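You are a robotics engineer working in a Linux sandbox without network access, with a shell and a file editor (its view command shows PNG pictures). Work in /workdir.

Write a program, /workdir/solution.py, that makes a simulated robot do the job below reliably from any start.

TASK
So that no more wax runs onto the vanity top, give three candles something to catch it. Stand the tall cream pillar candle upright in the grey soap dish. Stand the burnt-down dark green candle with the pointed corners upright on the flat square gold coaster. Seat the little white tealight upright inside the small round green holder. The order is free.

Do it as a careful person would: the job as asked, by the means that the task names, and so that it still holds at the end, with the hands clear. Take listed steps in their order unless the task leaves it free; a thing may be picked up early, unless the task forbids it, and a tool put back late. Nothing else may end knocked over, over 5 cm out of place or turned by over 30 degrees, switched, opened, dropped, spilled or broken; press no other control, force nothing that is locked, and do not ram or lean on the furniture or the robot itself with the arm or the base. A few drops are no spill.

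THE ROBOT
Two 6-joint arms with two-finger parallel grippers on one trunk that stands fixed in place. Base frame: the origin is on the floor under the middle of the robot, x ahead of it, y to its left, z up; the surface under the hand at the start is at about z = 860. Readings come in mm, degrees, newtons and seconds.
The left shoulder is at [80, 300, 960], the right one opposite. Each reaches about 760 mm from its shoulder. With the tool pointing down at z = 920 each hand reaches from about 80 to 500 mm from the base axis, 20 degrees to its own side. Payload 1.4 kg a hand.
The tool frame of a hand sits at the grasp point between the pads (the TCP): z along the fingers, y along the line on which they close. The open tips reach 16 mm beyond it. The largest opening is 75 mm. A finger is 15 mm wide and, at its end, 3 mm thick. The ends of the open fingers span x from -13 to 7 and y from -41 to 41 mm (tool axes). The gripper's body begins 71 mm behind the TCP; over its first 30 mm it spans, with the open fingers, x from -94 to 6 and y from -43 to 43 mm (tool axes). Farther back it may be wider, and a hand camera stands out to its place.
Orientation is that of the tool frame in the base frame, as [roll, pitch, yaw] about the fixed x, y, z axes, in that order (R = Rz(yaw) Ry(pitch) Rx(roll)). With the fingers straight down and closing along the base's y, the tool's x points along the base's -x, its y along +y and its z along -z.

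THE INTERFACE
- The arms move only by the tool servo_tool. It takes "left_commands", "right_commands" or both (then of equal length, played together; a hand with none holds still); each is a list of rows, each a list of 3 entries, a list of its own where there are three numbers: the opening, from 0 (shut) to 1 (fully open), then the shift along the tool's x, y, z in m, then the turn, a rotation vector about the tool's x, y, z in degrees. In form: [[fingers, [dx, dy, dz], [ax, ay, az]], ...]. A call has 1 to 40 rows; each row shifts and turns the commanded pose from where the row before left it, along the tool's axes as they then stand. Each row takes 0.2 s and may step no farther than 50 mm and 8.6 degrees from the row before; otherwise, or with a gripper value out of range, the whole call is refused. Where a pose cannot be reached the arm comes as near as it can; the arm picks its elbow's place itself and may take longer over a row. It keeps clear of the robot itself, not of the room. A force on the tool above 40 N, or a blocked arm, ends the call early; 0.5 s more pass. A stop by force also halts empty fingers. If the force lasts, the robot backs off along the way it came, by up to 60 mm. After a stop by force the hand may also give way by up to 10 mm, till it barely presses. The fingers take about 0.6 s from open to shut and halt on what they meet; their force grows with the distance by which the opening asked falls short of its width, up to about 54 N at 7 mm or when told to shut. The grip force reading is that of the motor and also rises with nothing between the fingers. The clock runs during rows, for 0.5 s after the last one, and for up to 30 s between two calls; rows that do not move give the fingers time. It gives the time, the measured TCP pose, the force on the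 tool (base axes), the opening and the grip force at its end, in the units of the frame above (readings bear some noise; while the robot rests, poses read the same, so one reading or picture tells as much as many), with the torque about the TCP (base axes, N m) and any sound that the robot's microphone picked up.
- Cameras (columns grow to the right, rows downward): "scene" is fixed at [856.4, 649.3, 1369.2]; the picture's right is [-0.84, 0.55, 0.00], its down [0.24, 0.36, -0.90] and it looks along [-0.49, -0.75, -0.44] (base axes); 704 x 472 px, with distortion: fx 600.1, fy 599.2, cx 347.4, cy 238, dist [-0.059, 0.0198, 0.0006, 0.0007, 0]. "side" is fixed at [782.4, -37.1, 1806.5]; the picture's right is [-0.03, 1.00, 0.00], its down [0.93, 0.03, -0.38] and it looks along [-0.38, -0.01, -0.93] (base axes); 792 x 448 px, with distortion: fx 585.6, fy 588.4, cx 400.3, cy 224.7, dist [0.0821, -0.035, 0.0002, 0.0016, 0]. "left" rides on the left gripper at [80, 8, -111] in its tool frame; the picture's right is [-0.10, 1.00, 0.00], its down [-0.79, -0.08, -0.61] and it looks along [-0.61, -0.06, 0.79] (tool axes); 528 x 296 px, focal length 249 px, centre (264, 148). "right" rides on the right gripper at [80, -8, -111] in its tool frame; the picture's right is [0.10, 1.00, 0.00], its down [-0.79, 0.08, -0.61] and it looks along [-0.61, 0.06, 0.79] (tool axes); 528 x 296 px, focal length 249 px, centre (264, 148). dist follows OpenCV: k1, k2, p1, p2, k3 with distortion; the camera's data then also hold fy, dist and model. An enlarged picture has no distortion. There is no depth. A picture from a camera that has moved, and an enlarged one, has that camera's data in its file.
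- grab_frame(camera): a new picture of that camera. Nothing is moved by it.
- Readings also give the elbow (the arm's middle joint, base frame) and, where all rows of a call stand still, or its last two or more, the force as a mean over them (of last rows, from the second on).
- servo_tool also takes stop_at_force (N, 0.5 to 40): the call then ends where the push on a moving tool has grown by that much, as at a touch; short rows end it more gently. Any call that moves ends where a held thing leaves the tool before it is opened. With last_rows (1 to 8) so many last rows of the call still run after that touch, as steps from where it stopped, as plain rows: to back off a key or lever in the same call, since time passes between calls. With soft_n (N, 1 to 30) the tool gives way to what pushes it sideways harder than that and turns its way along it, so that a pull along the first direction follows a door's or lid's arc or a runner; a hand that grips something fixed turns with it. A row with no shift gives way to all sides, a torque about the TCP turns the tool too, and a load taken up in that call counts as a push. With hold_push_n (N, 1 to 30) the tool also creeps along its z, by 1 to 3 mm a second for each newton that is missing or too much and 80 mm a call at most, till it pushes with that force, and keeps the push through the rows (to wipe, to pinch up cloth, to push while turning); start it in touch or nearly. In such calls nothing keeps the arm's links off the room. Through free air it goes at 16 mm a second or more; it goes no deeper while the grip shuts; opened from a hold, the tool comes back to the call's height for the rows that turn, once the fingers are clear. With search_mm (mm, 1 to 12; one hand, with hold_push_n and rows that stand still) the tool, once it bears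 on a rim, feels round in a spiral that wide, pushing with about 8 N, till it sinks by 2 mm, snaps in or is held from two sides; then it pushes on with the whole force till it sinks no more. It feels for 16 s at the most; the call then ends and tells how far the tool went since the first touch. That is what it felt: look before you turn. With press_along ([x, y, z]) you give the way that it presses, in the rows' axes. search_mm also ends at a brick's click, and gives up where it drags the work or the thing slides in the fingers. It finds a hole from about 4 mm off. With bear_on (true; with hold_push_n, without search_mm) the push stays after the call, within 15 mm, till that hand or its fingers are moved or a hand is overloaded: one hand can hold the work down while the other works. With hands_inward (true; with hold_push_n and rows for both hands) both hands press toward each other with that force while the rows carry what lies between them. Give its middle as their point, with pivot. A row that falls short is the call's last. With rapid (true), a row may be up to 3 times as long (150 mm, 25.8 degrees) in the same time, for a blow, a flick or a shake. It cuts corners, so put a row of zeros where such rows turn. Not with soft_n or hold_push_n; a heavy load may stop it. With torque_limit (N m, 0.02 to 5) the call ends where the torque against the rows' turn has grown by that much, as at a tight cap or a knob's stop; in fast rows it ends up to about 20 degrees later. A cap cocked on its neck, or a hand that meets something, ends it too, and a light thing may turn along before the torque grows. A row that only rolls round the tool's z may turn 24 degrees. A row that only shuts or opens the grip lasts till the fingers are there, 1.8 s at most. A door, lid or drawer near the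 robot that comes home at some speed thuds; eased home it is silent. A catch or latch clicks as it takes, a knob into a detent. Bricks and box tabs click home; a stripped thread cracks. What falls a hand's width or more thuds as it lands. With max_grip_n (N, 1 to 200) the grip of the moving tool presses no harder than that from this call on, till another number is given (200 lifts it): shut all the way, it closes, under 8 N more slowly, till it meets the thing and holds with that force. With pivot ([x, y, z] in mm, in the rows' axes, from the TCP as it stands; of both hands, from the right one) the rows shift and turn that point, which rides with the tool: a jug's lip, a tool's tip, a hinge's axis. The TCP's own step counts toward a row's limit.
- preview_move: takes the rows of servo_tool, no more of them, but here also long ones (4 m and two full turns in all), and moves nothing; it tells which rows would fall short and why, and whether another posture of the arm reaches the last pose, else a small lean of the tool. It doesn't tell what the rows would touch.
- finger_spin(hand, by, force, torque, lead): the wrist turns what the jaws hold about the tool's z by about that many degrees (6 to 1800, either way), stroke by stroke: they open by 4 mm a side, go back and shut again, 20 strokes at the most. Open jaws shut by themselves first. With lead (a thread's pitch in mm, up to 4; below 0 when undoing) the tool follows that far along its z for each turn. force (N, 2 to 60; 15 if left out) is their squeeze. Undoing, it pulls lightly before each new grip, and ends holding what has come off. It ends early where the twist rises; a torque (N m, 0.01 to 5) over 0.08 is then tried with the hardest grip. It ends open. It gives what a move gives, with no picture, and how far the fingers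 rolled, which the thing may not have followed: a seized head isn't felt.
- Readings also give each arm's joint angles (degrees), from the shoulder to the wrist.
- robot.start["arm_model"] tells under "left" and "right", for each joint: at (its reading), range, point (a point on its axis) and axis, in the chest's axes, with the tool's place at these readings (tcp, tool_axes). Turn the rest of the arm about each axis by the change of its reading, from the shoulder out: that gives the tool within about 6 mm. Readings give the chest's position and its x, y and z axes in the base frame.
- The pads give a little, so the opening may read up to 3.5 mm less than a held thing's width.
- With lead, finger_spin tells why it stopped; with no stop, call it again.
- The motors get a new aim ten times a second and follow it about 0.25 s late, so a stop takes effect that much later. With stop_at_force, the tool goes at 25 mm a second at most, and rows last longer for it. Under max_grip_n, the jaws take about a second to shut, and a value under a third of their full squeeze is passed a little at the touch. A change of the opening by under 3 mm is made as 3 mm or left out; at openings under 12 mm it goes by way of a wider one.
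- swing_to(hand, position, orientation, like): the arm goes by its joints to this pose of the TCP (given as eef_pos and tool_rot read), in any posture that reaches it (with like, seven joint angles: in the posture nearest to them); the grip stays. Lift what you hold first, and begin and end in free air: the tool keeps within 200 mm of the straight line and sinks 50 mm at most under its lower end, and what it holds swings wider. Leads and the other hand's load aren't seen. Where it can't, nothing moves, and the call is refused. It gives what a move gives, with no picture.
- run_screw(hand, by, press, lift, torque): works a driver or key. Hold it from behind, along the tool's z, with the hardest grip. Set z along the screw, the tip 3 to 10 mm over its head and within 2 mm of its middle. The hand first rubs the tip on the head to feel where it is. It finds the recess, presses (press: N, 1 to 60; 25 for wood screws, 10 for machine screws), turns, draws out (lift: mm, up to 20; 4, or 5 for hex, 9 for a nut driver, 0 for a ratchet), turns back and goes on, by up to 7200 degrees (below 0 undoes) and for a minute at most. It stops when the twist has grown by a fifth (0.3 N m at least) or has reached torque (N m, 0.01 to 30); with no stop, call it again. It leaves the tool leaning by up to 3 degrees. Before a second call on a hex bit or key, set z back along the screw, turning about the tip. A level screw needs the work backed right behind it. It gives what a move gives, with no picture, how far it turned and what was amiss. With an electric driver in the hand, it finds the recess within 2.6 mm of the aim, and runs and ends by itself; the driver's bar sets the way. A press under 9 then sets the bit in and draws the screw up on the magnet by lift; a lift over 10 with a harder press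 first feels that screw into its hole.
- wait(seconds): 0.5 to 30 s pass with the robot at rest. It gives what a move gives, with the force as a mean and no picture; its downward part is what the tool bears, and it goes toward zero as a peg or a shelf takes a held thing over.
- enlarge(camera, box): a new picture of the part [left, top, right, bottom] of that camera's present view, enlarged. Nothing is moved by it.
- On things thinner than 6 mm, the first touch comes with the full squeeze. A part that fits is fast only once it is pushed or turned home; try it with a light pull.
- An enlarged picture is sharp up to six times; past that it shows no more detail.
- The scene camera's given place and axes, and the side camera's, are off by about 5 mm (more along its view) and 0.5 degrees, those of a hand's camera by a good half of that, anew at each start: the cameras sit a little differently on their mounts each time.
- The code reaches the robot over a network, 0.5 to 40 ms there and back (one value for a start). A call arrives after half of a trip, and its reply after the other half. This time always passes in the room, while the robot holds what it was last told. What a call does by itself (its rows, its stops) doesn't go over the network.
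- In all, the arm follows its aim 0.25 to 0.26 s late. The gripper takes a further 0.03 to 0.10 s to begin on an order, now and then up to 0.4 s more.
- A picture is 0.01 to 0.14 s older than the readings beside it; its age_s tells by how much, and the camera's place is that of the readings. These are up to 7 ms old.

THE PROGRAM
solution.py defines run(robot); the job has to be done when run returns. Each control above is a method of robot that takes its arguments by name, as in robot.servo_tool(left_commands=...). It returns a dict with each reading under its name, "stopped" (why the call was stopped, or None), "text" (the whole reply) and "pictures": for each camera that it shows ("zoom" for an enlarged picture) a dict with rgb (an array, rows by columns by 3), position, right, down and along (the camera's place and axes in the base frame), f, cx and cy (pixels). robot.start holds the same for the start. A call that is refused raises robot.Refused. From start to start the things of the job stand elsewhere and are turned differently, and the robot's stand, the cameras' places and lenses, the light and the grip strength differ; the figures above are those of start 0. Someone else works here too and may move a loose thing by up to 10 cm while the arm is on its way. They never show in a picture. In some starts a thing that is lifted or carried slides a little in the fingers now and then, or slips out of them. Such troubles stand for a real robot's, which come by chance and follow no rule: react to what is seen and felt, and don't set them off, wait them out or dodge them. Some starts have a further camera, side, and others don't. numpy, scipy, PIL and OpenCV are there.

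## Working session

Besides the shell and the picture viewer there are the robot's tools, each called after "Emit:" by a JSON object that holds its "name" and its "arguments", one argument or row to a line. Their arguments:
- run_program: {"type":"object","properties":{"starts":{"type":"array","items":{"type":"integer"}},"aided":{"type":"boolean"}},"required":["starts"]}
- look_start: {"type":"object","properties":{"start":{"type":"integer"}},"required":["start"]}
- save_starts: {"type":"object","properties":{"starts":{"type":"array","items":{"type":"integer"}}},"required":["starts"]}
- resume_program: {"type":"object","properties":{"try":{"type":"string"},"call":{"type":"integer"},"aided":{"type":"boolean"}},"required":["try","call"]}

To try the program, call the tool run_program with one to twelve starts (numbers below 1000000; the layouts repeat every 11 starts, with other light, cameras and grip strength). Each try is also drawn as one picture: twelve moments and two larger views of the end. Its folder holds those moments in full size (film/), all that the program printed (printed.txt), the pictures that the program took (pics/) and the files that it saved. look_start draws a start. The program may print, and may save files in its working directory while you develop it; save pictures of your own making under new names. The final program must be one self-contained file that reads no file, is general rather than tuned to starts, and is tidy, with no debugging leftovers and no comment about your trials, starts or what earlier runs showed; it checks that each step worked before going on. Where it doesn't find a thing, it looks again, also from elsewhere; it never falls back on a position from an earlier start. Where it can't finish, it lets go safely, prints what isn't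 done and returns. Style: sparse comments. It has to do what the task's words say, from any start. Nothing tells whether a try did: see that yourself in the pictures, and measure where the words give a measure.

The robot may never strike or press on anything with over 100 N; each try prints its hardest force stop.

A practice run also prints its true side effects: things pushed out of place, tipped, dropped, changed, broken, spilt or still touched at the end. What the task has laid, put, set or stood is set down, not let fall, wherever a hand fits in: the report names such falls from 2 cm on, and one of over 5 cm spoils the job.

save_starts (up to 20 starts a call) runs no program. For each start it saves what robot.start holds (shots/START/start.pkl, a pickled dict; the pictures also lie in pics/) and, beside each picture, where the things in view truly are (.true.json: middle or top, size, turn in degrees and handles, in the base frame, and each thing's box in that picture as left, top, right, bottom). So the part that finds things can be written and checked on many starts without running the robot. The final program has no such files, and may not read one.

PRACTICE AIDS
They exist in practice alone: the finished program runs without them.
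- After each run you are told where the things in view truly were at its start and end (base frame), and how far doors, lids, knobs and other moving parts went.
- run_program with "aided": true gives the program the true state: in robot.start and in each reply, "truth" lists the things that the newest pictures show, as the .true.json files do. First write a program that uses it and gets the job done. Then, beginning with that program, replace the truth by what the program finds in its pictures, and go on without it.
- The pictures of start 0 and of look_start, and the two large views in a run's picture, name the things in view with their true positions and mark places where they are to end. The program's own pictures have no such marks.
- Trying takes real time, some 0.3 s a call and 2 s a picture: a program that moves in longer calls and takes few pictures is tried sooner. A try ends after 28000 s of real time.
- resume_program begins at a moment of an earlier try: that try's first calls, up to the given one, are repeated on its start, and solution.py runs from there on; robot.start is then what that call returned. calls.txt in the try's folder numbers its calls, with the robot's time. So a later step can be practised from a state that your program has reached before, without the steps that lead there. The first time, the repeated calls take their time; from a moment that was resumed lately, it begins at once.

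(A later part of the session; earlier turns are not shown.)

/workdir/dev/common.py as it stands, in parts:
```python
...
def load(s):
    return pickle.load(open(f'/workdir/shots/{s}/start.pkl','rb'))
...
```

Emit:
{"name": "run_program", "arguments": {
  "starts": [200,201,202,203,204,205,206,207,208,209,210],
  "aided": false
}}

```text
start 200: the program ran to its end; ended at 373 s after 332 calls; force stops 0; side effects: none; picture: runs/029_start200/film.png
truly, at the start (base frame, mm): pillar candle middle [617.0, 147.0, 919.0], turned 16.0 degrees; soap dish middle [480.0, 365.0, 872.0], turned 75.0 degrees; burnt-down candle middle [600.0, 18.0, 892.0], turned -90.0 degrees; candle coaster middle [540.0, -120.0, 861.0], turned -90.0 degrees; tealight middle [476.0, -37.0, 868.0], turned 27.0 degrees; tealight holder top [462.0, 138.0, 868.0], turned 155.0 degrees; candle lighter middle [440.0, -454.0, 870.0], turned -90.0 degrees; lighter button middle [440.0, -434.0, 884.0], slid to -0.0 (shut 0.0, open 5.0); plastic scraper middle [520.0, -385.0, 867.0], turned -90.0 degrees; tealight holder middle [462.0, 138.0, 873.0], turned 155.0 degrees; small dish middle [655.0, -245.0, 875.0], turned -90.0 degrees; corner cabinet drawer middle [650.0, -405.0, 737.0], slid to 0.0 (shut 0.0, open 615.0); candle snuffer middle [713.0, 240.0, 877.0], turned 88.0 degrees; hair dryer middle [716.0, -489.0, 883.0], turned -90.0 degrees; top vanity drawer middle [651.0, 130.0, 742.0], slid to 0.0 (shut 0.0, open 615.0); cool shot button middle [701.0, -508.0, 887.0], slid to -0.0 (shut 0.0, open 4.0)
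truly, at the end (base frame, mm): pillar candle middle [482.0, 365.0, 929.0], turned 39.0 degrees; soap dish middle [480.0, 365.0, 872.0], turned 75.0 degrees; burnt-down candle middle [543.0, -122.0, 894.0], turned -90.0 degrees; candle coaster middle [540.0, -120.0, 861.0], turned -90.0 degrees; tealight middle [461.0, 138.0, 876.0], turned 48.0 degrees; tealight holder top [462.0, 138.0, 868.0], turned 155.0 degrees; lighter button middle [440.0, -434.0, 884.0], slid to -0.0 (shut 0.0, open 5.0); candle lighter middle [440.0, -454.0, 870.0], turned -90.0 degrees; plastic scraper middle [520.0, -385.0, 867.0], turned -90.0 degrees; tealight holder middle [462.0, 138.0, 873.0], turned 155.0 degrees; vanity light switch middle [150.0, -685.0, 1175.0], turned to 25.0 degrees (shut -25.0, open 25.0); small dish middle [655.0, -245.0, 875.0], turned -90.0 degrees
truly, parts that move: lighter button slides from 0 (shut) to 5 (open) mm: -0 at the start, -0 to -0 on the way, -0 at the end; corner cabinet drawer slides from 0 (shut) to 615 (open) mm: 0 at the start, 0 to 0 on the way, 0 at the end; top vanity drawer slides from 0 (shut) to 615 (open) mm: 0 at the start, 0 to 0 on the way, 0 at the end; cool shot button slides from 0 (shut) to 4 (open) mm: -0 at the start, -0 to -0 on the way, -0 at the end; hair dryer switch slides from 0 (shut) to 28 (open) mm: 0 at the start, 0 to 0 on the way, 0 at the end; vanity light switch turns from -25 (shut) to 25 (open) degrees: 25 at the start, 25 to 25 on the way, 25 at the end; lighter safety slide slides from 0 (shut) to 10 (open) mm: 0 at the start, 0 to 0 on the way, 0 at the end; candle warmer switch slides from 0 (shut) to 17 (open) mm: 0 at the start, 0 to 0 on the way, 0 at the end
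Hitch: the left hand doesn't see the tealight where it was
Done: the pillar candle onto the soap dish
Done: the green candle onto the coaster
Done: the tealight onto the holder

start 201: the program ran to its end; ended at 476 s after 411 calls; force stops 0; side effects: none; picture: runs/029_start201/film.png
truly, at the start (base frame, mm): pillar candle middle [617.0, 230.0, 919.0], turned 68.0 degrees; soap dish middle [412.0, 340.0, 872.0], turned 60.0 degrees; burnt-down candle middle [600.0, 18.0, 892.0], turned -90.0 degrees; candle coaster middle [540.0, -120.0, 861.0], turned -90.0 degrees; tealight middle [433.0, 9.0, 868.0], turned -47.0 degrees; tealight holder top [410.0, 114.0, 868.0], turned -121.0 degrees; lighter safety slide middle [440.0, -384.0, 882.0], slid to 0.0 (shut 0.0, open 10.0); candle lighter middle [440.0, -454.0, 870.0], turned -90.0 degrees; lighter button middle [440.0, -434.0, 884.0], slid to -0.0 (shut 0.0, open 5.0); plastic scraper middle [520.0, -385.0, 867.0], turned -90.0 degrees; tealight holder middle [410.0, 114.0, 873.0], turned -121.0 degrees; small dish middle [655.0, -245.0, 875.0], turned -90.0 degrees; corner cabinet drawer middle [650.0, -405.0, 737.0], slid to 0.0 (shut 0.0, open 615.0); hair dryer middle [716.0, -489.0, 883.0], turned -90.0 degrees; cool shot button middle [701.0, -508.0, 887.0], slid to -0.0 (shut 0.0, open 4.0); hair dryer switch middle [712.0, -529.0, 907.0], slid to 0.0 (shut 0.0, open 28.0)
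truly, at the end (base frame, mm): pillar candle middle [412.0, 339.0, 929.0], turned 87.0 degrees; soap dish middle [412.0, 340.0, 872.0], turned 60.0 degrees; burnt-down candle middle [541.0, -121.0, 894.0], turned -88.0 degrees; candle coaster middle [540.0, -120.0, 861.0], turned -90.0 degrees; tealight middle [411.0, 114.0, 876.0], turned -39.0 degrees; tealight holder top [410.0, 114.0, 868.0], turned -121.0 degrees; lighter button middle [440.0, -434.0, 884.0], slid to -0.0 (shut 0.0, open 5.0); candle lighter middle [440.0, -454.0, 870.0], turned -90.0 degrees; plastic scraper middle [520.0, -385.0, 867.0], turned -90.0 degrees; tealight holder middle [410.0, 114.0, 873.0], turned -121.0 degrees; small dish middle [655.0, -245.0, 875.0], turned -90.0 degrees; hair dryer middle [716.0, -489.0, 883.0], turned -90.0 degrees
truly, parts that move: lighter safety slide slides from 0 (shut) to 10 (open) mm: 0 at the start, 0 to 0 on the way, 0 at the end; lighter button slides from 0 (shut) to 5 (open) mm: -0 at the start, -0 to -0 on the way, -0 at the end; corner cabinet drawer slides from 0 (shut) to 615 (open) mm: 0 at the start, 0 to 0 on the way, 0 at the end; cool shot button slides from 0 (shut) to 4 (open) mm: -0 at the start, -0 to -0 on the way, -0 at the end; hair dryer switch slides from 0 (shut) to 28 (open) mm: 0 at the start, 0 to 0 on the way, 0 at the end; top vanity drawer slides from 0 (shut) to 615 (open) mm: 0 at the start, 0 to 0 on the way, 0 at the end; spray bottle trigger turns from 0 (shut) to 20 (open) degrees: -0 at the start, -0 to -0 on the way, -0 at the end; soap pump slides from 0 (shut) to 9 (open) mm: -0 at the start, -0 to -0 on the way, -0 at the end
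Hitch: the pillar candle slid in the fingers
Hitch: the pillar candle slid in the fingers
Hitch: the right arm stopped: stopped in row 6 (right hand): the held thing left the tool; the commanded pose is now the measured one
Done: the pillar candle onto the soap dish
Done: the green candle onto the coaster
Done: the tealight onto the holder

start 202: the program ran to its end; ended at 307 s after 254 calls; force stops 0; side effects: none; picture: runs/029_start202/film.png
truly, at the start (base frame, mm): pillar candle middle [683.0, 252.0, 919.0], turned 4.0 degrees; soap dish middle [555.0, 312.0, 872.0], turned -101.0 degrees; burnt-down candle middle [650.0, -32.0, 892.0], turned -90.0 degrees; candle coaster middle [590.0, -170.0, 861.0], turned -90.0 degrees; tealight middle [498.0, -106.0, 868.0], turned -24.0 degrees; tealight holder top [512.0, 16.0, 868.0], turned 90.0 degrees; lighter safety slide middle [490.0, -434.0, 882.0], slid to 0.0 (shut 0.0, open 10.0); candle lighter middle [490.0, -504.0, 870.0], turned -90.0 degrees; lighter button middle [490.0, -484.0, 884.0], slid to -0.0 (shut 0.0, open 5.0); plastic scraper middle [570.0, -435.0, 867.0], turned -90.0 degrees; tealight holder middle [512.0, 16.0, 873.0], turned 90.0 degrees; small dish middle [705.0, -295.0, 875.0], turned -90.0 degrees; face cloth middle [518.0, 648.0, 863.0], its own corners [[425.0, 745.0, 863.0], [419.0, 561.0, 864.0], [605.0, 554.0, 863.0], [610.0, 738.0, 863.0]], 100% lying open; corner cabinet drawer middle [700.0, -455.0, 737.0], slid to 0.0 (shut 0.0, open 615.0); candle snuffer middle [763.0, 190.0, 877.0], turned 88.0 degrees; top vanity drawer middle [701.0, 80.0, 742.0], slid to 0.0 (shut 0.0, open 615.0)
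truly, at the end (base frame, mm): pillar candle middle [556.0, 313.0, 929.0], turned 11.0 degrees; soap dish middle [555.0, 312.0, 872.0], turned -101.0 degrees; burnt-down candle middle [591.0, -172.0, 894.0], turned -88.0 degrees; candle coaster middle [590.0, -170.0, 861.0], turned -90.0 degrees; tealight middle [512.0, 17.0, 876.0], turned -13.0 degrees; tealight holder top [512.0, 16.0, 868.0], turned 90.0 degrees; lighter safety slide middle [490.0, -434.0, 882.0], slid to 0.0 (shut 0.0, open 10.0); candle lighter middle [490.0, -504.0, 870.0], turned -90.0 degrees; lighter button middle [490.0, -484.0, 884.0], slid to -0.0 (shut 0.0, open 5.0); plastic scraper middle [570.0, -435.0, 867.0], turned -90.0 degrees; face cloth middle [518.0, 648.0, 863.0], its own corners [[425.0, 745.0, 863.0], [419.0, 561.0, 864.0], [605.0, 554.0, 863.0], [610.0, 738.0, 863.0]], 100% lying open; tealight holder middle [512.0, 16.0, 873.0], turned 90.0 degrees; vanity light switch middle [200.0, -735.0, 1175.0], turned to 25.0 degrees (shut -25.0, open 25.0)
truly, parts that move: lighter safety slide slides from 0 (shut) to 10 (open) mm: 0 at the start, 0 to 0 on the way, 0 at the end; lighter button slides from 0 (shut) to 5 (open) mm: -0 at the start, -0 to -0 on the way, -0 at the end; corner cabinet drawer slides from 0 (shut) to 615 (open) mm: 0 at the start, 0 to 0 on the way, 0 at the end; top vanity drawer slides from 0 (shut) to 615 (open) mm: 0 at the start, 0 to 0 on the way, 0 at the end; cool shot button slides from 0 (shut) to 4 (open) mm: -0 at the start, -0 to -0 on the way, -0 at the end; vanity light switch turns from -25 (shut) to 25 (open) degrees: 25 at the start, 25 to 25 on the way, 25 at the end; spray bottle trigger turns from 0 (shut) to 20 (open) degrees: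 -0 at the start, -0 to -0 on the way, -0 at the end; toothbrush button slides from 0 (shut) to 2 (open) mm: -0 at the start, -0 to -0 on the way, -0 at the end
Done: the pillar candle onto the soap dish
Done: the green candle onto the coaster
Done: the tealight onto the holder

start 203: the program ran to its end; ended at 314 s after 255 calls; force stops 0; side effects: none; picture: runs/029_start203/film.png
truly, at the start (base frame, mm): pillar candle middle [625.0, 158.0, 919.0], turned -75.0 degrees; soap dish middle [434.0, 319.0, 872.0], turned -9.0 degrees; burnt-down candle middle [600.0, -32.0, 892.0], turned -90.0 degrees; candle coaster middle [540.0, -170.0, 861.0], turned -90.0 degrees; tealight middle [457.0, 69.0, 868.0], turned -150.0 degrees; tealight holder top [378.0, 89.0, 868.0], turned -174.0 degrees; lighter safety slide middle [440.0, -434.0, 882.0], slid to 0.0 (shut 0.0, open 10.0); candle lighter middle [440.0, -504.0, 870.0], turned -90.0 degrees; plastic scraper middle [520.0, -435.0, 867.0], turned -90.0 degrees; lighter button middle [440.0, -484.0, 884.0], slid to -0.0 (shut 0.0, open 5.0); tealight holder middle [378.0, 89.0, 873.0], turned -174.0 degrees; small dish middle [655.0, -295.0, 875.0], turned -90.0 degrees; corner cabinet drawer middle [650.0, -455.0, 737.0], slid to 0.0 (shut 0.0, open 615.0); hair dryer middle [716.0, -539.0, 883.0], turned -90.0 degrees; face cloth middle [468.0, 648.0, 863.0], its own corners [[375.0, 745.0, 863.0], [369.0, 561.0, 864.0], [555.0, 554.0, 863.0], [560.0, 738.0, 863.0]], 100% lying open; bath oil bottle middle [789.0, -291.0, 919.0], turned -125.0 degrees
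truly, at the end (base frame, mm): pillar candle middle [434.0, 318.0, 929.0], turned -60.0 degrees; soap dish middle [434.0, 319.0, 872.0], turned -9.0 degrees; burnt-down candle middle [542.0, -170.0, 894.0], turned -89.0 degrees; candle coaster middle [540.0, -170.0, 861.0], turned -90.0 degrees; tealight middle [380.0, 88.0, 876.0], turned -155.0 degrees; tealight holder top [378.0, 89.0, 868.0], turned -174.0 degrees; lighter safety slide middle [440.0, -434.0, 882.0], slid to 0.0 (shut 0.0, open 10.0); candle lighter middle [440.0, -504.0, 870.0], turned -90.0 degrees; lighter button middle [440.0, -484.0, 884.0], slid to -0.0 (shut 0.0, open 5.0); plastic scraper middle [520.0, -435.0, 867.0], turned -90.0 degrees; tealight holder middle [378.0, 89.0, 873.0], turned -174.0 degrees; small dish middle [655.0, -295.0, 875.0], turned -90.0 degrees; face cloth middle [468.0, 648.0, 863.0], its own corners [[375.0, 745.0, 863.0], [369.0, 561.0, 864.0], [555.0, 554.0, 863.0], [560.0, 738.0, 863.0]], 100% lying open; vanity light switch middle [150.0, -735.0, 1175.0], turned to 25.0 degrees (shut -25.0, open 25.0)
truly, parts that move: lighter safety slide slides from 0 (shut) to 10 (open) mm: 0 at the start, 0 to 0 on the way, 0 at the end; lighter button slides from 0 (shut) to 5 (open) mm: -0 at the start, -0 to -0 on the way, -0 at the end; corner cabinet drawer slides from 0 (shut) to 615 (open) mm: 0 at the start, 0 to 0 on the way, 0 at the end; cool shot button slides from 0 (shut) to 4 (open) mm: -0 at the start, -0 to -0 on the way, -0 at the end; vanity light switch turns from -25 (shut) to 25 (open) degrees: 25 at the start, 25 to 25 on the way, 25 at the end; top vanity drawer slides from 0 (shut) to 615 (open) mm: 0 at the start, 0 to 0 on the way, 0 at the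 end; soap pump slides from 0 (shut) to 9 (open) mm: -0 at the start, -0 to -0 on the way, -0 at the end; second vanity drawer slides from 0 (shut) to 615 (open) mm: 0 at the start, 0 to 0 on the way, 0 at the end
Done: the pillar candle onto the soap dish
Done: the green candle onto the coaster
Done: the tealight onto the holder

start 204: the program ran to its end; ended at 292 s after 258 calls; force stops 0; side effects: none; picture: runs/029_start204/film.png
truly, at the start (base frame, mm): pillar candle middle [589.0, 153.0, 919.0], turned -69.0 degrees; soap dish middle [458.0, 224.0, 872.0], turned -176.0 degrees; burnt-down candle middle [600.0, -32.0, 892.0], turned -90.0 degrees; candle coaster middle [540.0, -170.0, 861.0], turned -90.0 degrees; tealight middle [413.0, -188.0, 868.0], turned 28.0 degrees; tealight holder top [403.0, 22.0, 868.0], turned -78.0 degrees; lighter safety slide middle [440.0, -434.0, 882.0], slid to 0.0 (shut 0.0, open 10.0); candle lighter middle [440.0, -504.0, 870.0], turned -90.0 degrees; plastic scraper middle [520.0, -435.0, 867.0], turned -90.0 degrees; lighter button middle [440.0, -484.0, 884.0], slid to -0.0 (shut 0.0, open 5.0); small dish middle [655.0, -295.0, 875.0], turned -90.0 degrees; tealight holder middle [403.0, 22.0, 873.0], turned -78.0 degrees; corner cabinet drawer middle [650.0, -455.0, 737.0], slid to 0.0 (shut 0.0, open 615.0); hair dryer middle [716.0, -539.0, 883.0], turned -90.0 degrees; face cloth middle [468.0, 648.0, 863.0], its own corners [[375.0, 745.0, 863.0], [369.0, 561.0, 864.0], [555.0, 554.0, 863.0], [560.0, 738.0, 863.0]], 100% lying open; bath oil bottle middle [789.0, -291.0, 919.0], turned -125.0 degrees
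truly, at the end (base frame, mm): pillar candle middle [458.0, 224.0, 929.0], turned -66.0 degrees; soap dish middle [458.0, 224.0, 872.0], turned -176.0 degrees; burnt-down candle middle [543.0, -170.0, 894.0], turned -90.0 degrees; candle coaster middle [540.0, -170.0, 861.0], turned -90.0 degrees; tealight middle [401.0, 21.0, 876.0], turned 53.0 degrees; tealight holder top [403.0, 22.0, 868.0], turned -78.0 degrees; lighter safety slide middle [440.0, -434.0, 882.0], slid to 0.0 (shut 0.0, open 10.0); candle lighter middle [440.0, -504.0, 870.0], turned -90.0 degrees; lighter button middle [440.0, -484.0, 884.0], slid to -0.0 (shut 0.0, open 5.0); plastic scraper middle [520.0, -435.0, 867.0], turned -90.0 degrees; tealight holder middle [403.0, 22.0, 873.0], turned -78.0 degrees; small dish middle [655.0, -295.0, 875.0], turned -90.0 degrees; face cloth middle [468.0, 648.0, 863.0], its own corners [[375.0, 745.0, 863.0], [369.0, 561.0, 864.0], [555.0, 554.0, 863.0], [560.0, 738.0, 863.0]], 100% lying open
truly, parts that move: lighter safety slide slides from 0 (shut) to 10 (open) mm: 0 at the start, 0 to 0 on the way, 0 at the end; lighter button slides from 0 (shut) to 5 (open) mm: -0 at the start, -0 to -0 on the way, -0 at the end; corner cabinet drawer slides from 0 (shut) to 615 (open) mm: 0 at the start, 0 to 0 on the way, 0 at the end; cool shot button slides from 0 (shut) to 4 (open) mm: -0 at the start, -0 to -0 on the way, -0 at the end; top vanity drawer slides from 0 (shut) to 615 (open) mm: 0 at the start, 0 to 0 on the way, 0 at the end; soap pump slides from 0 (shut) to 9 (open) mm: -0 at the start, -0 to -0 on the way, -0 at the end; second vanity drawer slides from 0 (shut) to 615 (open) mm: 0 at the start, 0 to 0 on the way, 0 at the end; vanity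 light switch turns from -25 (shut) to 25 (open) degrees: 25 at the start, 25 to 25 on the way, 25 at the end
Done: the pillar candle onto the soap dish
Done: the green candle onto the coaster
Done: the tealight onto the holder

start 205: the program ran to its end; ended at 300 s after 259 calls; force stops 0; side effects: none; picture: runs/029_start205/film.png
truly, at the start (base frame, mm): pillar candle middle [652.0, 143.0, 919.0], turned 12.0 degrees; soap dish middle [457.0, 234.0, 872.0], turned 97.0 degrees; burnt-down candle middle [650.0, -82.0, 892.0], turned -90.0 degrees; candle coaster middle [590.0, -220.0, 861.0], turned -90.0 degrees; tealight middle [500.0, -175.0, 868.0], turned 36.0 degrees; tealight holder top [481.0, 77.0, 868.0], turned 166.0 degrees; candle lighter middle [490.0, -554.0, 870.0], turned -90.0 degrees; plastic scraper middle [570.0, -485.0, 867.0], turned -90.0 degrees; lighter button middle [490.0, -534.0, 884.0], slid to -0.0 (shut 0.0, open 5.0); tealight holder middle [481.0, 77.0, 873.0], turned 166.0 degrees; small dish middle [705.0, -345.0, 875.0], turned -90.0 degrees; face cloth middle [518.0, 598.0, 863.0], its own corners [[425.0, 695.0, 863.0], [419.0, 511.0, 864.0], [605.0, 504.0, 863.0], [610.0, 688.0, 863.0]], 100% lying open; corner cabinet drawer middle [700.0, -505.0, 737.0], slid to 0.0 (shut 0.0, open 615.0); hair dryer middle [766.0, -589.0, 883.0], turned -90.0 degrees; bath oil bottle middle [839.0, -341.0, 919.0], turned -125.0 degrees
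truly, at the end (base frame, mm): pillar candle middle [458.0, 234.0, 929.0], turned 18.0 degrees; soap dish middle [457.0, 234.0, 872.0], turned 97.0 degrees; burnt-down candle middle [592.0, -220.0, 894.0], turned -90.0 degrees; candle coaster middle [590.0, -220.0, 861.0], turned -90.0 degrees; tealight middle [482.0, 76.0, 876.0], turned 64.0 degrees; tealight holder top [482.0, 76.0, 868.0], turned 167.0 degrees; candle lighter middle [490.0, -554.0, 870.0], turned -90.0 degrees; lighter button middle [490.0, -534.0, 884.0], slid to -0.0 (shut 0.0, open 5.0); plastic scraper middle [570.0, -485.0, 867.0], turned -90.0 degrees; tealight holder middle [482.0, 76.0, 873.0], turned 167.0 degrees; face cloth middle [518.0, 598.0, 863.0], its own corners [[425.0, 695.0, 863.0], [419.0, 511.0, 864.0], [605.0, 504.0, 863.0], [610.0, 688.0, 863.0]], 100% lying open
truly, parts that move: lighter button slides from 0 (shut) to 5 (open) mm: -0 at the start, -0 to -0 on the way, -0 at the end; corner cabinet drawer slides from 0 (shut) to 615 (open) mm: 0 at the start, 0 to 0 on the way, 0 at the end; lighter safety slide slides from 0 (shut) to 10 (open) mm: 0 at the start, 0 to 0 on the way, 0 at the end; top vanity drawer slides from 0 (shut) to 615 (open) mm: 0 at the start, 0 to 0 on the way, 0 at the end; spray bottle trigger turns from 0 (shut) to 20 (open) degrees: -0 at the start, -0 to -0 on the way, -0 at the end; soap pump slides from 0 (shut) to 9 (open) mm: -0 at the start, -0 to -0 on the way, -0 at the end; second vanity drawer slides from 0 (shut) to 615 (open) mm: 0 at the start, 0 to 0 on the way, 0 at the end
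Done: the pillar candle onto the soap dish
Done: the green candle onto the coaster
Done: the tealight onto the holder

start 206: the program ran to its end; ended at 270 s after 228 calls; force stops 0; side effects: none; picture: runs/029_start206/film.png
truly, at the start (base frame, mm): pillar candle middle [552.0, 197.0, 919.0], turned -169.0 degrees; soap dish middle [473.0, 333.0, 872.0], turned -21.0 degrees; burnt-down candle middle [550.0, 18.0, 892.0], turned -90.0 degrees; candle coaster middle [490.0, -120.0, 861.0], turned -90.0 degrees; tealight middle [326.0, 106.0, 868.0], turned -107.0 degrees; tealight holder top [392.0, -17.0, 868.0], turned -96.0 degrees; candle lighter middle [390.0, -454.0, 870.0], turned -90.0 degrees; lighter button middle [390.0, -434.0, 884.0], slid to -0.0 (shut 0.0, open 5.0); plastic scraper middle [470.0, -385.0, 867.0], turned -90.0 degrees; tealight holder middle [392.0, -17.0, 873.0], turned -96.0 degrees; small dish middle [605.0, -245.0, 875.0], turned -90.0 degrees; corner cabinet drawer middle [600.0, -405.0, 737.0], slid to 0.0 (shut 0.0, open 615.0); candle snuffer middle [663.0, 240.0, 877.0], turned 88.0 degrees; hair dryer middle [666.0, -489.0, 883.0], turned -90.0 degrees; top vanity drawer middle [601.0, 130.0, 742.0], slid to 0.0 (shut 0.0, open 615.0); face cloth middle [418.0, 698.0, 863.0], its own corners [[325.0, 795.0, 863.0], [319.0, 611.0, 864.0], [505.0, 604.0, 863.0], [510.0, 788.0, 863.0]], 100% lying open
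truly, at the end (base frame, mm): pillar candle middle [469.0, 336.0, 929.0], turned -153.0 degrees; soap dish middle [473.0, 333.0, 872.0], turned -21.0 degrees; burnt-down candle middle [493.0, -121.0, 894.0], turned -90.0 degrees; candle coaster middle [490.0, -120.0, 861.0], turned -90.0 degrees; tealight middle [392.0, -19.0, 876.0], turned -115.0 degrees; tealight holder top [392.0, -17.0, 868.0], turned -96.0 degrees; lighter safety slide middle [390.0, -384.0, 882.0], slid to 0.0 (shut 0.0, open 10.0); lighter button middle [390.0, -434.0, 884.0], slid to -0.0 (shut 0.0, open 5.0); candle lighter middle [390.0, -454.0, 870.0], turned -90.0 degrees; plastic scraper middle [470.0, -385.0, 867.0], turned -90.0 degrees; small dish middle [605.0, -245.0, 875.0], turned -90.0 degrees; tealight holder middle [392.0, -17.0, 873.0], turned -96.0 degrees; hair dryer middle [666.0, -489.0, 883.0], turned -90.0 degrees; vanity light switch middle [100.0, -685.0, 1175.0], turned to 25.0 degrees (shut -25.0, open 25.0); candle snuffer middle [663.0, 240.0, 877.0], turned 88.0 degrees; face cloth middle [418.0, 698.0, 863.0], its own corners [[325.0, 795.0, 863.0], [319.0, 611.0, 864.0], [505.0, 604.0, 863.0], [510.0, 788.0, 863.0]], 100% lying open
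truly, parts that move: lighter button slides from 0 (shut) to 5 (open) mm: -0 at the start, -0 to -0 on the way, -0 at the end; corner cabinet drawer slides from 0 (shut) to 615 (open) mm: 0 at the start, 0 to 0 on the way, 0 at the end; top vanity drawer slides from 0 (shut) to 615 (open) mm: 0 at the start, 0 to 0 on the way, 0 at the end; vanity light switch turns from -25 (shut) to 25 (open) degrees: 25 at the start, 25 to 25 on the way, 25 at the end; lighter safety slide slides from 0 (shut) to 10 (open) mm: 0 at the start, 0 to 0 on the way, 0 at the end; soap pump slides from 0 (shut) to 9 (open) mm: -0 at the start, -0 to -0 on the way, -0 at the end; second vanity drawer slides from 0 (shut) to 615 (open) mm: 0 at the start, 0 to 0 on the way, 0 at the end
Done: the pillar candle onto the soap dish
Done: the green candle onto the coaster
Done: the tealight onto the holder

start 207: the program ran to its end; ended at 373 s after 303 calls; force stops 0; side effects: none; picture: runs/029_start207/film.png
truly, at the start (base frame, mm): pillar candle middle [635.0, 230.0, 919.0], turned -42.0 degrees; soap dish middle [605.0, 390.0, 872.0], turned 50.0 degrees; burnt-down candle middle [650.0, 18.0, 892.0], turned -90.0 degrees; candle coaster middle [590.0, -120.0, 861.0], turned -90.0 degrees; tealight middle [454.0, -150.0, 868.0], turned 84.0 degrees; tealight holder top [494.0, 91.0, 868.0], turned 134.0 degrees; candle lighter middle [490.0, -454.0, 870.0], turned -90.0 degrees; lighter button middle [490.0, -434.0, 884.0], slid to -0.0 (shut 0.0, open 5.0); plastic scraper middle [570.0, -385.0, 867.0], turned -90.0 degrees; tealight holder middle [494.0, 91.0, 873.0], turned 134.0 degrees; small dish middle [705.0, -245.0, 875.0], turned -90.0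 degrees; corner cabinet drawer middle [700.0, -405.0, 737.0], slid to 0.0 (shut 0.0, open 615.0); candle snuffer middle [763.0, 240.0, 877.0], turned 88.0 degrees; hair dryer middle [766.0, -489.0, 883.0], turned -90.0 degrees; top vanity drawer middle [701.0, 130.0, 742.0], slid to 0.0 (shut 0.0, open 615.0); cool shot button middle [751.0, -508.0, 887.0], slid to -0.0 (shut 0.0, open 4.0)
truly, at the end (base frame, mm): pillar candle middle [605.0, 391.0, 929.0], turned -26.0 degrees; soap dish middle [605.0, 390.0, 872.0], turned 50.0 degrees; burnt-down candle middle [590.0, -121.0, 894.0], turned -110.0 degrees; candle coaster middle [590.0, -120.0, 861.0], turned -90.0 degrees; tealight middle [494.0, 93.0, 876.0], turned -162.0 degrees; tealight holder top [494.0, 91.0, 868.0], turned 134.0 degrees; lighter safety slide middle [490.0, -384.0, 882.0], slid to 0.0 (shut 0.0, open 10.0); lighter button middle [490.0, -434.0, 884.0], slid to -0.0 (shut 0.0, open 5.0); candle lighter middle [490.0, -454.0, 870.0], turned -90.0 degrees; plastic scraper middle [570.0, -385.0, 867.0], turned -90.0 degrees; tealight holder middle [494.0, 91.0, 873.0], turned 134.0 degrees; vanity light switch middle [200.0, -685.0, 1175.0], turned to 25.0 degrees (shut -25.0, open 25.0)
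truly, parts that move: lighter button slides from 0 (shut) to 5 (open) mm: -0 at the start, -0 to -0 on the way, -0 at the end; corner cabinet drawer slides from 0 (shut) to 615 (open) mm: 0 at the start, 0 to 0 on the way, 0 at the end; top vanity drawer slides from 0 (shut) to 615 (open) mm: 0 at the start, 0 to 0 on the way, 0 at the end; cool shot button slides from 0 (shut) to 4 (open) mm: -0 at the start, -0 to -0 on the way, -0 at the end; vanity light switch turns from -25 (shut) to 25 (open) degrees: 25 at the start, 25 to 25 on the way, 25 at the end; lighter safety slide slides from 0 (shut) to 10 (open) mm: 0 at the start, 0 to 0 on the way, 0 at the end; spray bottle trigger turns from 0 (shut) to 20 (open) degrees: -0 at the start, -0 to -0 on the way, -0 at the end; soap pump slides from 0 (shut) to 9 (open) mm: -0 at the start, -0 to -0 on the way, -0 at the end
Hitch: the right arm stopped: stopped in row 5 (right hand): the held thing left the tool; the commanded pose is now the measured one
Done: the pillar candle onto the soap dish
Done: the green candle onto the coaster
Done: the tealight onto the holder

start 208: the program ran to its end; ended at 310 s after 240 calls; force stops 0; side effects: none; picture: runs/029_start208/film.png
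truly, at the start (base frame, mm): pillar candle middle [575.0, 198.0, 919.0], turned 91.0 degrees; soap dish middle [464.0, 305.0, 872.0], turned 4.0 degrees; burnt-down candle middle [600.0, 18.0, 892.0], turned -90.0 degrees; candle coaster middle [540.0, -120.0, 861.0], turned -90.0 degrees; tealight middle [398.0, 36.0, 868.0], turned -136.0 degrees; tealight holder top [490.0, 107.0, 868.0], turned -165.0 degrees; lighter safety slide middle [440.0, -384.0, 882.0], slid to 0.0 (shut 0.0, open 10.0); candle lighter middle [440.0, -454.0, 870.0], turned -90.0 degrees; lighter button middle [440.0, -434.0, 884.0], slid to -0.0 (shut 0.0, open 5.0); plastic scraper middle [520.0, -385.0, 867.0], turned -90.0 degrees; small dish middle [655.0, -245.0, 875.0], turned -90.0 degrees; tealight holder middle [490.0, 107.0, 873.0], turned -165.0 degrees; corner cabinet drawer middle [650.0, -405.0, 737.0], slid to 0.0 (shut 0.0, open 615.0); hair dryer middle [716.0, -489.0, 883.0], turned -90.0 degrees; cool shot button middle [701.0, -508.0, 887.0], slid to -0.0 (shut 0.0, open 4.0); bath oil bottle middle [789.0, -241.0, 919.0], turned -125.0 degrees
truly, at the end (base frame, mm): pillar candle middle [464.0, 305.0, 929.0], turned 103.0 degrees; soap dish middle [464.0, 305.0, 872.0], turned 5.0 degrees; burnt-down candle middle [538.0, -120.0, 894.0], turned -179.0 degrees; candle coaster middle [540.0, -120.0, 861.0], turned -90.0 degrees; tealight middle [491.0, 108.0, 876.0], turned -123.0 degrees; tealight holder top [490.0, 107.0, 868.0], turned -164.0 degrees; lighter safety slide middle [440.0, -384.0, 882.0], slid to 0.0 (shut 0.0, open 10.0); lighter button middle [440.0, -434.0, 884.0], slid to -0.0 (shut 0.0, open 5.0); candle lighter middle [440.0, -454.0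, 870.0], turned -90.0 degrees; plastic scraper middle [520.0, -385.0, 867.0], turned -90.0 degrees; tealight holder middle [490.0, 107.0, 873.0], turned -164.0 degrees; small dish middle [655.0, -245.0, 875.0], turned -90.0 degrees; hair dryer middle [716.0, -489.0, 883.0], turned -90.0 degrees
truly, parts that move: lighter safety slide slides from 0 (shut) to 10 (open) mm: 0 at the start, 0 to 0 on the way, 0 at the end; lighter button slides from 0 (shut) to 5 (open) mm: -0 at the start, -0 to -0 on the way, -0 at the end; corner cabinet drawer slides from 0 (shut) to 615 (open) mm: 0 at the start, 0 to 0 on the way, 0 at the end; cool shot button slides from 0 (shut) to 4 (open) mm: -0 at the start, -0 to -0 on the way, -0 at the end; top vanity drawer slides from 0 (shut) to 615 (open) mm: 0 at the start, 0 to 0 on the way, 0 at the end; soap pump slides from 0 (shut) to 9 (open) mm: -0 at the start, -0 to -0 on the way, -0 at the end; vanity light switch turns from -25 (shut) to 25 (open) degrees: 25 at the start, 25 to 25 on the way, 25 at the end; second vanity drawer slides from 0 (shut) to 615 (open) mm: 0 at the start, 0 to 0 on the way, 0 at the end
Hitch: the right hand doesn't see the green candle where it was
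Done: the pillar candle onto the soap dish
Done: the green candle onto the coaster
Done: the tealight onto the holder

start 209: the program ran to its end; ended at 453 s after 366 calls; force stops 0; side effects: tealight tipped; picture: runs/029_start209/film.png
truly, at the start (base frame, mm): pillar candle middle [652.0, 69.0, 919.0], turned 171.0 degrees; soap dish middle [525.0, 165.0, 872.0], turned 53.0 degrees; burnt-down candle middle [650.0, -132.0, 892.0], turned -90.0 degrees; candle coaster middle [590.0, -270.0, 861.0], turned -90.0 degrees; tealight middle [470.0, -287.0, 868.0], turned 102.0 degrees; tealight holder top [552.0, -81.0, 868.0], turned 137.0 degrees; lighter safety slide middle [490.0, -534.0, 882.0], slid to 0.0 (shut 0.0, open 10.0); tealight holder middle [552.0, -81.0, 873.0], turned 137.0 degrees; face cloth middle [518.0, 548.0, 863.0], its own corners [[425.0, 645.0, 863.0], [419.0, 461.0, 864.0], [605.0, 454.0, 863.0], [610.0, 638.0, 863.0]], 100% lying open; candle lighter middle [490.0, -604.0, 870.0], turned -90.0 degrees; plastic scraper middle [570.0, -535.0, 867.0], turned -90.0 degrees; lighter button middle [490.0, -584.0, 884.0], slid to -0.0 (shut 0.0, open 5.0); small dish middle [705.0, -395.0, 875.0], turned -90.0 degrees; corner cabinet drawer middle [700.0, -555.0, 737.0], slid to 0.0 (shut 0.0, open 615.0); candle snuffer middle [763.0, 90.0, 877.0], turned 88.0 degrees; sponge middle [830.0, 250.0, 876.0]
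truly, at the end (base frame, mm): pillar candle middle [526.0, 164.0, 929.0], turned 171.0 degrees; soap dish middle [525.0, 165.0, 872.0], turned 53.0 degrees; burnt-down candle middle [593.0, -272.0, 894.0], turned -89.0 degrees; candle coaster middle [590.0, -270.0, 861.0], turned -90.0 degrees; tealight middle [538.0, -123.0, 880.0], turned 139.0 degrees; tealight holder top [552.0, -81.0, 868.0], turned 137.0 degrees; lighter safety slide middle [490.0, -534.0, 882.0], slid to 0.0 (shut 0.0, open 10.0); candle lighter middle [490.0, -604.0, 870.0], turned -90.0 degrees; lighter button middle [490.0, -584.0, 884.0], slid to -0.0 (shut 0.0, open 5.0); face cloth middle [518.0, 548.0, 863.0], its own corners [[425.0, 645.0, 863.0], [419.0, 461.0, 864.0], [605.0, 454.0, 863.0], [610.0, 638.0, 863.0]], 100% lying open; plastic scraper middle [570.0, -535.0, 867.0], turned -90.0 degrees; tealight holder middle [552.0, -81.0, 873.0], turned 137.0 degrees
truly, parts that move: lighter safety slide slides from 0 (shut) to 10 (open) mm: 0 at the start, 0 to 0 on the way, 0 at the end; lighter button slides from 0 (shut) to 5 (open) mm: -0 at the start, -0 to -0 on the way, -0 at the end; corner cabinet drawer slides from 0 (shut) to 615 (open) mm: 0 at the start, 0 to 0 on the way, 0 at the end; top vanity drawer slides from 0 (shut) to 615 (open) mm: 0 at the start, 0 to 0 on the way, 0 at the end; spray bottle trigger turns from 0 (shut) to 20 (open) degrees: -0 at the start, -0 to -0 on the way, -0 at the end; second vanity drawer slides from 0 (shut) to 615 (open) mm: 0 at the start, 0 to 0 on the way, 0 at the end; candle warmer switch slides from 0 (shut) to 17 (open) mm: 0 at the start, 0 to 0 on the way, 0 at the end; soap pump slides from 0 (shut) to 9 (open) mm: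 -0 at the start, -0 to -0 on the way, -0 at the end
Hitch: the left arm stopped: stopped in row 4 (left hand): the held thing left the tool; the commanded pose is now the measured one
Hitch: the right arm stopped: stopped in row 4 (right hand): the held thing left the tool; the commanded pose is now the measured one
Hitch: the tealight is not in sight
Hitch: the tealight is not in sight
Hitch: the tealight is not in sight
Hitch: the tealight is not in sight
Hitch: the tealight is not in sight
Done: the pillar candle onto the soap dish
Done: the green candle onto the coaster
NOT done: the tealight onto the holder

start 210: the program ran to its end; ended at 347 s after 288 calls; force stops 0; side effects: none; picture: runs/029_start210/film.png
truly, at the start (base frame, mm): pillar candle middle [586.0, 113.0, 919.0], turned -100.0 degrees; soap dish middle [543.0, 306.0, 872.0], turned 87.0 degrees; burnt-down candle middle [600.0, -32.0, 892.0], turned -90.0 degrees; candle coaster middle [540.0, -170.0, 861.0], turned -90.0 degrees; tealight middle [500.0, -69.0, 868.0], turned 107.0 degrees; tealight holder top [493.0, 98.0, 868.0], turned -11.0 degrees; lighter safety slide middle [440.0, -434.0, 882.0], slid to 0.0 (shut 0.0, open 10.0); candle lighter middle [440.0, -504.0, 870.0], turned -90.0 degrees; plastic scraper middle [520.0, -435.0, 867.0], turned -90.0 degrees; tealight holder middle [493.0, 98.0, 873.0], turned -11.0 degrees; small dish middle [655.0, -295.0, 875.0], turned -90.0 degrees; corner cabinet drawer middle [650.0, -455.0, 737.0], slid to 0.0 (shut 0.0, open 615.0); candle snuffer middle [713.0, 190.0, 877.0], turned 88.0 degrees; face cloth middle [468.0, 648.0, 863.0], its own corners [[375.0, 745.0, 863.0], [369.0, 561.0, 864.0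], [555.0, 554.0, 863.0], [560.0, 738.0, 863.0]], 100% lying open; top vanity drawer middle [651.0, 80.0, 742.0], slid to 0.0 (shut 0.0, open 615.0); hair dryer middle [716.0, -539.0, 883.0], turned -90.0 degrees
truly, at the end (base frame, mm): pillar candle middle [543.0, 309.0, 929.0], turned -80.0 degrees; soap dish middle [543.0, 306.0, 872.0], turned 87.0 degrees; burnt-down candle middle [543.0, -170.0, 894.0], turned -89.0 degrees; candle coaster middle [540.0, -170.0, 861.0], turned -90.0 degrees; tealight middle [493.0, 99.0, 876.0], turned 118.0 degrees; tealight holder top [493.0, 98.0, 868.0], turned -11.0 degrees; candle lighter middle [440.0, -504.0, 870.0], turned -90.0 degrees; plastic scraper middle [520.0, -435.0, 867.0], turned -90.0 degrees; tealight holder middle [493.0, 98.0, 873.0], turned -11.0 degrees; small dish middle [655.0, -295.0, 875.0], turned -90.0 degrees; face cloth middle [468.0, 648.0, 863.0], its own corners [[375.0, 745.0, 863.0], [369.0, 561.0, 864.0], [555.0, 554.0, 863.0], [560.0, 738.0, 863.0]], 100% lying open
truly, parts that move: lighter safety slide slides from 0 (shut) to 10 (open) mm: 0 at the start, 0 to 0 on the way, 0 at the end; corner cabinet drawer slides from 0 (shut) to 615 (open) mm: 0 at the start, 0 to 0 on the way, 0 at the end; top vanity drawer slides from 0 (shut) to 615 (open) mm: 0 at the start, 0 to 0 on the way, 0 at the end; second vanity drawer slides from 0 (shut) to 615 (open) mm: 0 at the start, 0 to 0 on the way, 0 at the end; candle warmer switch slides from 0 (shut) to 17 (open) mm: 0 at the start, 0 to 0 on the way, 0 at the end; spray bottle trigger turns from 0 (shut) to 20 (open) degrees: -0 at the start, -0 to -0 on the way, -0 at the end; toothbrush button slides from 0 (shut) to 2 (open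) mm: -0 at the start, -0 to -0 on the way, -0 at the end; soap pump slides from 0 (shut) to 9 (open) mm: -0 at the start, -0 to -0 on the way, -0 at the end
Done: the pillar candle onto the soap dish
Done: the green candle onto the coaster
Done: the tealight onto the holder
```

View /workdir/runs/029_start209/film.png

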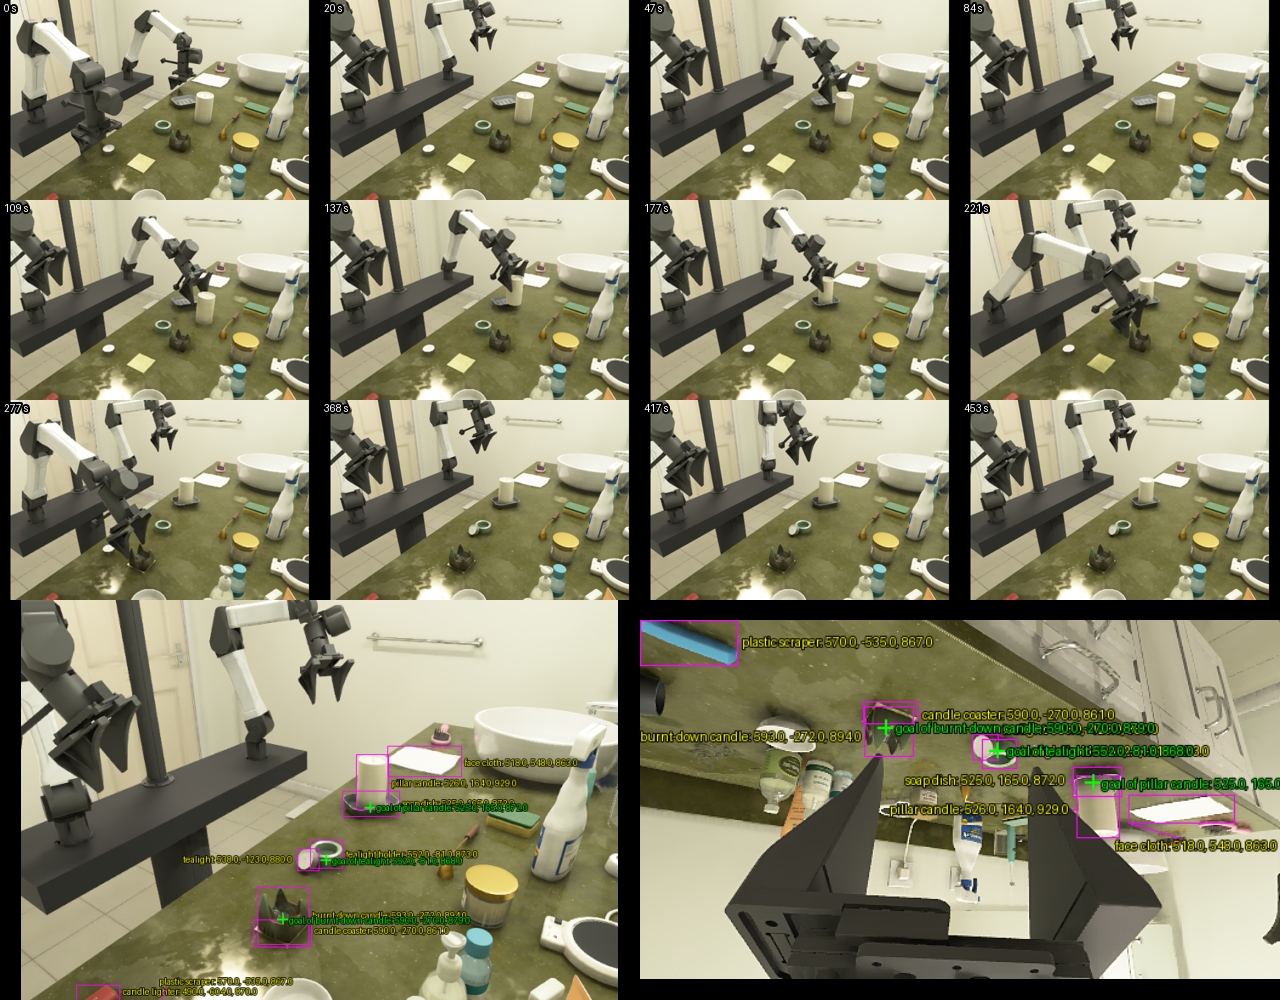

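```bash
cd /workdir/runs/029_start209; awk '$1>255{printf "%s %s %s; ", $1,$2,substr($4,1,3)}' calls.txt; echo; python - <<'EOF'
import json,glob,numpy as np
for f in sorted(glob.glob('pics/*.json')):
    n=int(f[5:8])
    if n>=290:
        j=json.load(open(f));print(f[5:-5],np.round(j['position']).astype(int).tolist(),round(j['f']),end=' | ')
EOF
```

```text
256 335.2 ser; 257 336.5 ser; 258 338.0 ser; 259 340.2 ser; 260 341.9 ser; 261 343.5 ser; 262 345.0 ser; 263 345.0 enl; 264 347.4 ser; 265 350.7 ser; 266 350.8 enl; 267 351.2 enl; 268 351.8 enl; 269 354.9 enl; 270 356.3 gra; 271 357.0 enl; 272 357.2 enl; 273 357.5 gra; 274 358.3 enl; 275 358.5 gra; 276 359.0 enl; 277 359.8 gra; 278 362.3 ser; 279 362.4 enl; 280 365.6 enl; 281 366.4 gra; 282 366.9 enl; 283 367.5 enl; 284 368.3 gra; 285 369.1 enl; 286 369.4 enl; 287 369.6 gra; 288 372.5 ser; 289 374.7 ser; 290 374.7 enl; 291 377.2 enl; 292 379.1 enl; 293 380.0 gra; 294 380.4 enl; 295 381.1 enl; 296 381.7 gra; 297 382.5 enl; 298 382.7 enl; 299 383.0 gra; 300 385.9 ser; 301 387.6 ser; 302 387.7 enl; 303 390.1 enl; 304 391.6 enl; 305 391.8 gra; 306 392.1 gra; 307 392.9 enl; 308 393.2 enl; 309 393.4 gra; 310 394.1 enl; 311 394.4 enl; 312 396.3 ser; 313 398.0 ser; 314 398.1 enl; 315 401.1 enl; 316 402.7 enl; 317 404.4 gra; 318 404.9 gra; 319 405.6 enl; 320 405.8 enl; 321 406.1 gra; 322 408.5 ser; 323 411.0 ser; 324 411.1 enl; 325 413.5 enl; 326 415.3 enl; 327 416.2 gra; 328 416.6 enl; 329 417.2 gra; 330 418.0 enl; 331 418.3 enl; 332 418.6 gra; 333 419.3 enl; 334 422.1 ser; 335 424.6 ser; 336 424.6 enl; 337 427.0 enl; 338 428.6 enl; 339 429.5 gra; 340 429.8 enl; 341 430.2 gra; 342 430.8 enl; 343 431.1 enl; 344 431.3 gra; 345 431.9 enl; 346 434.7 ser; 347 436.2 ser; 348 436.3 enl; 349 438.9 enl; 350 439.8 gra; 351 440.3 enl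; 352 441.0 gra; 353 441.6 enl; 354 441.9 enl; 355 442.1 gra; 356 444.4 ser; 357 446.0 ser; 358 446.0 enl; 359 447.5 enl; 360 448.9 gra; 361 449.3 enl; 362 449.8 gra; 363 450.3 enl; 364 450.5 enl; 365 450.7 gra; 366 453.2 ser; 
290_zoom [427, -168, 997] 519 | 299_zoom [423, -152, 1066] 576 | 302_zoom [897, -660, 1315] 1966 | 303_zoom [582, 60, 1855] 2352 | 304_zoom [897, -660, 1315] 800 | 305_zoom [582, 60, 1855] 1160 | 306_scene [897, -660, 1315] 494 | 307_zoom [897, -660, 1315] 1943 | 308_zoom [897, -660, 1315] 1966 | 309_side [582, 60, 1855] 586 | 310_zoom [582, 60, 1855] 2358 | 311_left [190, 399, 1115] 249 | 312_zoom [190, 399, 1115] 997 | 313_right [194, -404, 1121] 249 | 315_zoom [897, -660, 1315] 800 | 316_zoom [582, 60, 1855] 1160 | 317_left [185, 302, 1144] 249 | 318_zoom [185, 302, 1144] 997 | 319_zoom [185, 302, 1144] 997 | 320_scene [897, -660, 1315] 494 | 321_zoom [897, -660, 1315] 1966 | 322_zoom [897, -660, 1315] 1943 | 323_side [582, 60, 1855] 586 | 326_zoom [897, -660, 1315] 800 | 327_zoom [582, 60, 1855] 1160 | 328_zoom [185, -309, 1144] 997 | 329_right [185, -309, 1144] 249 | 330_zoom [185, -309, 1144] 997 | 331_zoom [185, -309, 1144] 997 | 332_scene [897, -660, 1315] 494 | 333_zoom [897, -660, 1315] 1966 | 334_zoom [897, -660, 1315] 1943 | 335_side [582, 60, 1855] 586 | 338_zoom [897, -660, 1315] 800 | 339_zoom [582, 60, 1855] 1160 | 340_zoom [295, 357, 1099] 414 | 341_left [295, 357, 1099] 249 | 342_scene [897, -660, 1315] 494 | 343_zoom [897, -660, 1315] 1966 | 344_zoom [897, -660, 1315] 1943 | 345_side [582, 60, 1855] 586 | 346_zoom [582, 60, 1855] 2354 | 347_zoom [582, 60, 1855] 2358 | 350_zoom [897, -660, 1315] 800 | 351_zoom [582, 60, 1855] 1160 | 352_zoom [302, -358, 1097] 524 | 353_right [302, -358, 1097] 249 | 354_scene [897, -660, 1315] 494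 | 355_zoom [897, -660, 1315] 1943 | 356_zoom [897, -660, 1315] 1966 | 357_side [582, 60, 1855] 586 | 360_zoom [897, -660, 1315] 800 | 361_zoom [582, 60, 1855] 1160 | 362_zoom [290, 158, 1109] 449 | 363_left [290, 158, 1109] 249 | 364_zoom [290, 158, 1109] 989 | 365_scene [897, -660, 1315] 494 | 366_zoom [897, -660, 1315] 1966 | 367_zoom [897, -660, 1315] 1943 | 368_side [582, 60, 1855] 586 | 369_zoom [582, 60, 1855] 2358 | 372_zoom [897, -660, 1315] 800 | 373_zoom [582, 60, 1855] 1160 | 374_zoom [295, -166, 1112] 504 | 375_right [295, -166, 1112] 249 | 376_zoom [295, -166, 1112] 901 | 377_scene [897, -660, 1315] 494 | 378_zoom [897, -660, 1315] 1966 | 379_zoom [897, -660, 1315] 1971 | 380_side [582, 60, 1855] 586 | 381_zoom [582, 60, 1855] 2354 | 384_zoom [897, -660, 1315] 800 | 385_zoom [582, 60, 1855] 1160 | 386_left [166, 306, 1162] 249 | 387_zoom [167, 306, 1162] 997 | 388_scene [897, -660, 1315] 494 | 389_zoom [897, -660, 1315] 1966 | 390_zoom [897, -660, 1315] 1943 | 391_side [582, 60, 1855] 586 | 394_zoom [897, -660, 1315] 800 | 395_zoom [582, 60, 1855] 1160 | 396_right [175, -314, 1162] 249 | 397_zoom [175, -314, 1162] 997 | 398_scene [897, -660, 1315] 494 | 399_zoom [897, -660, 1315] 1966 | 400_zoom [897, -660, 1315] 1943 | 401_side [582, 60, 1855] 586 | 
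```

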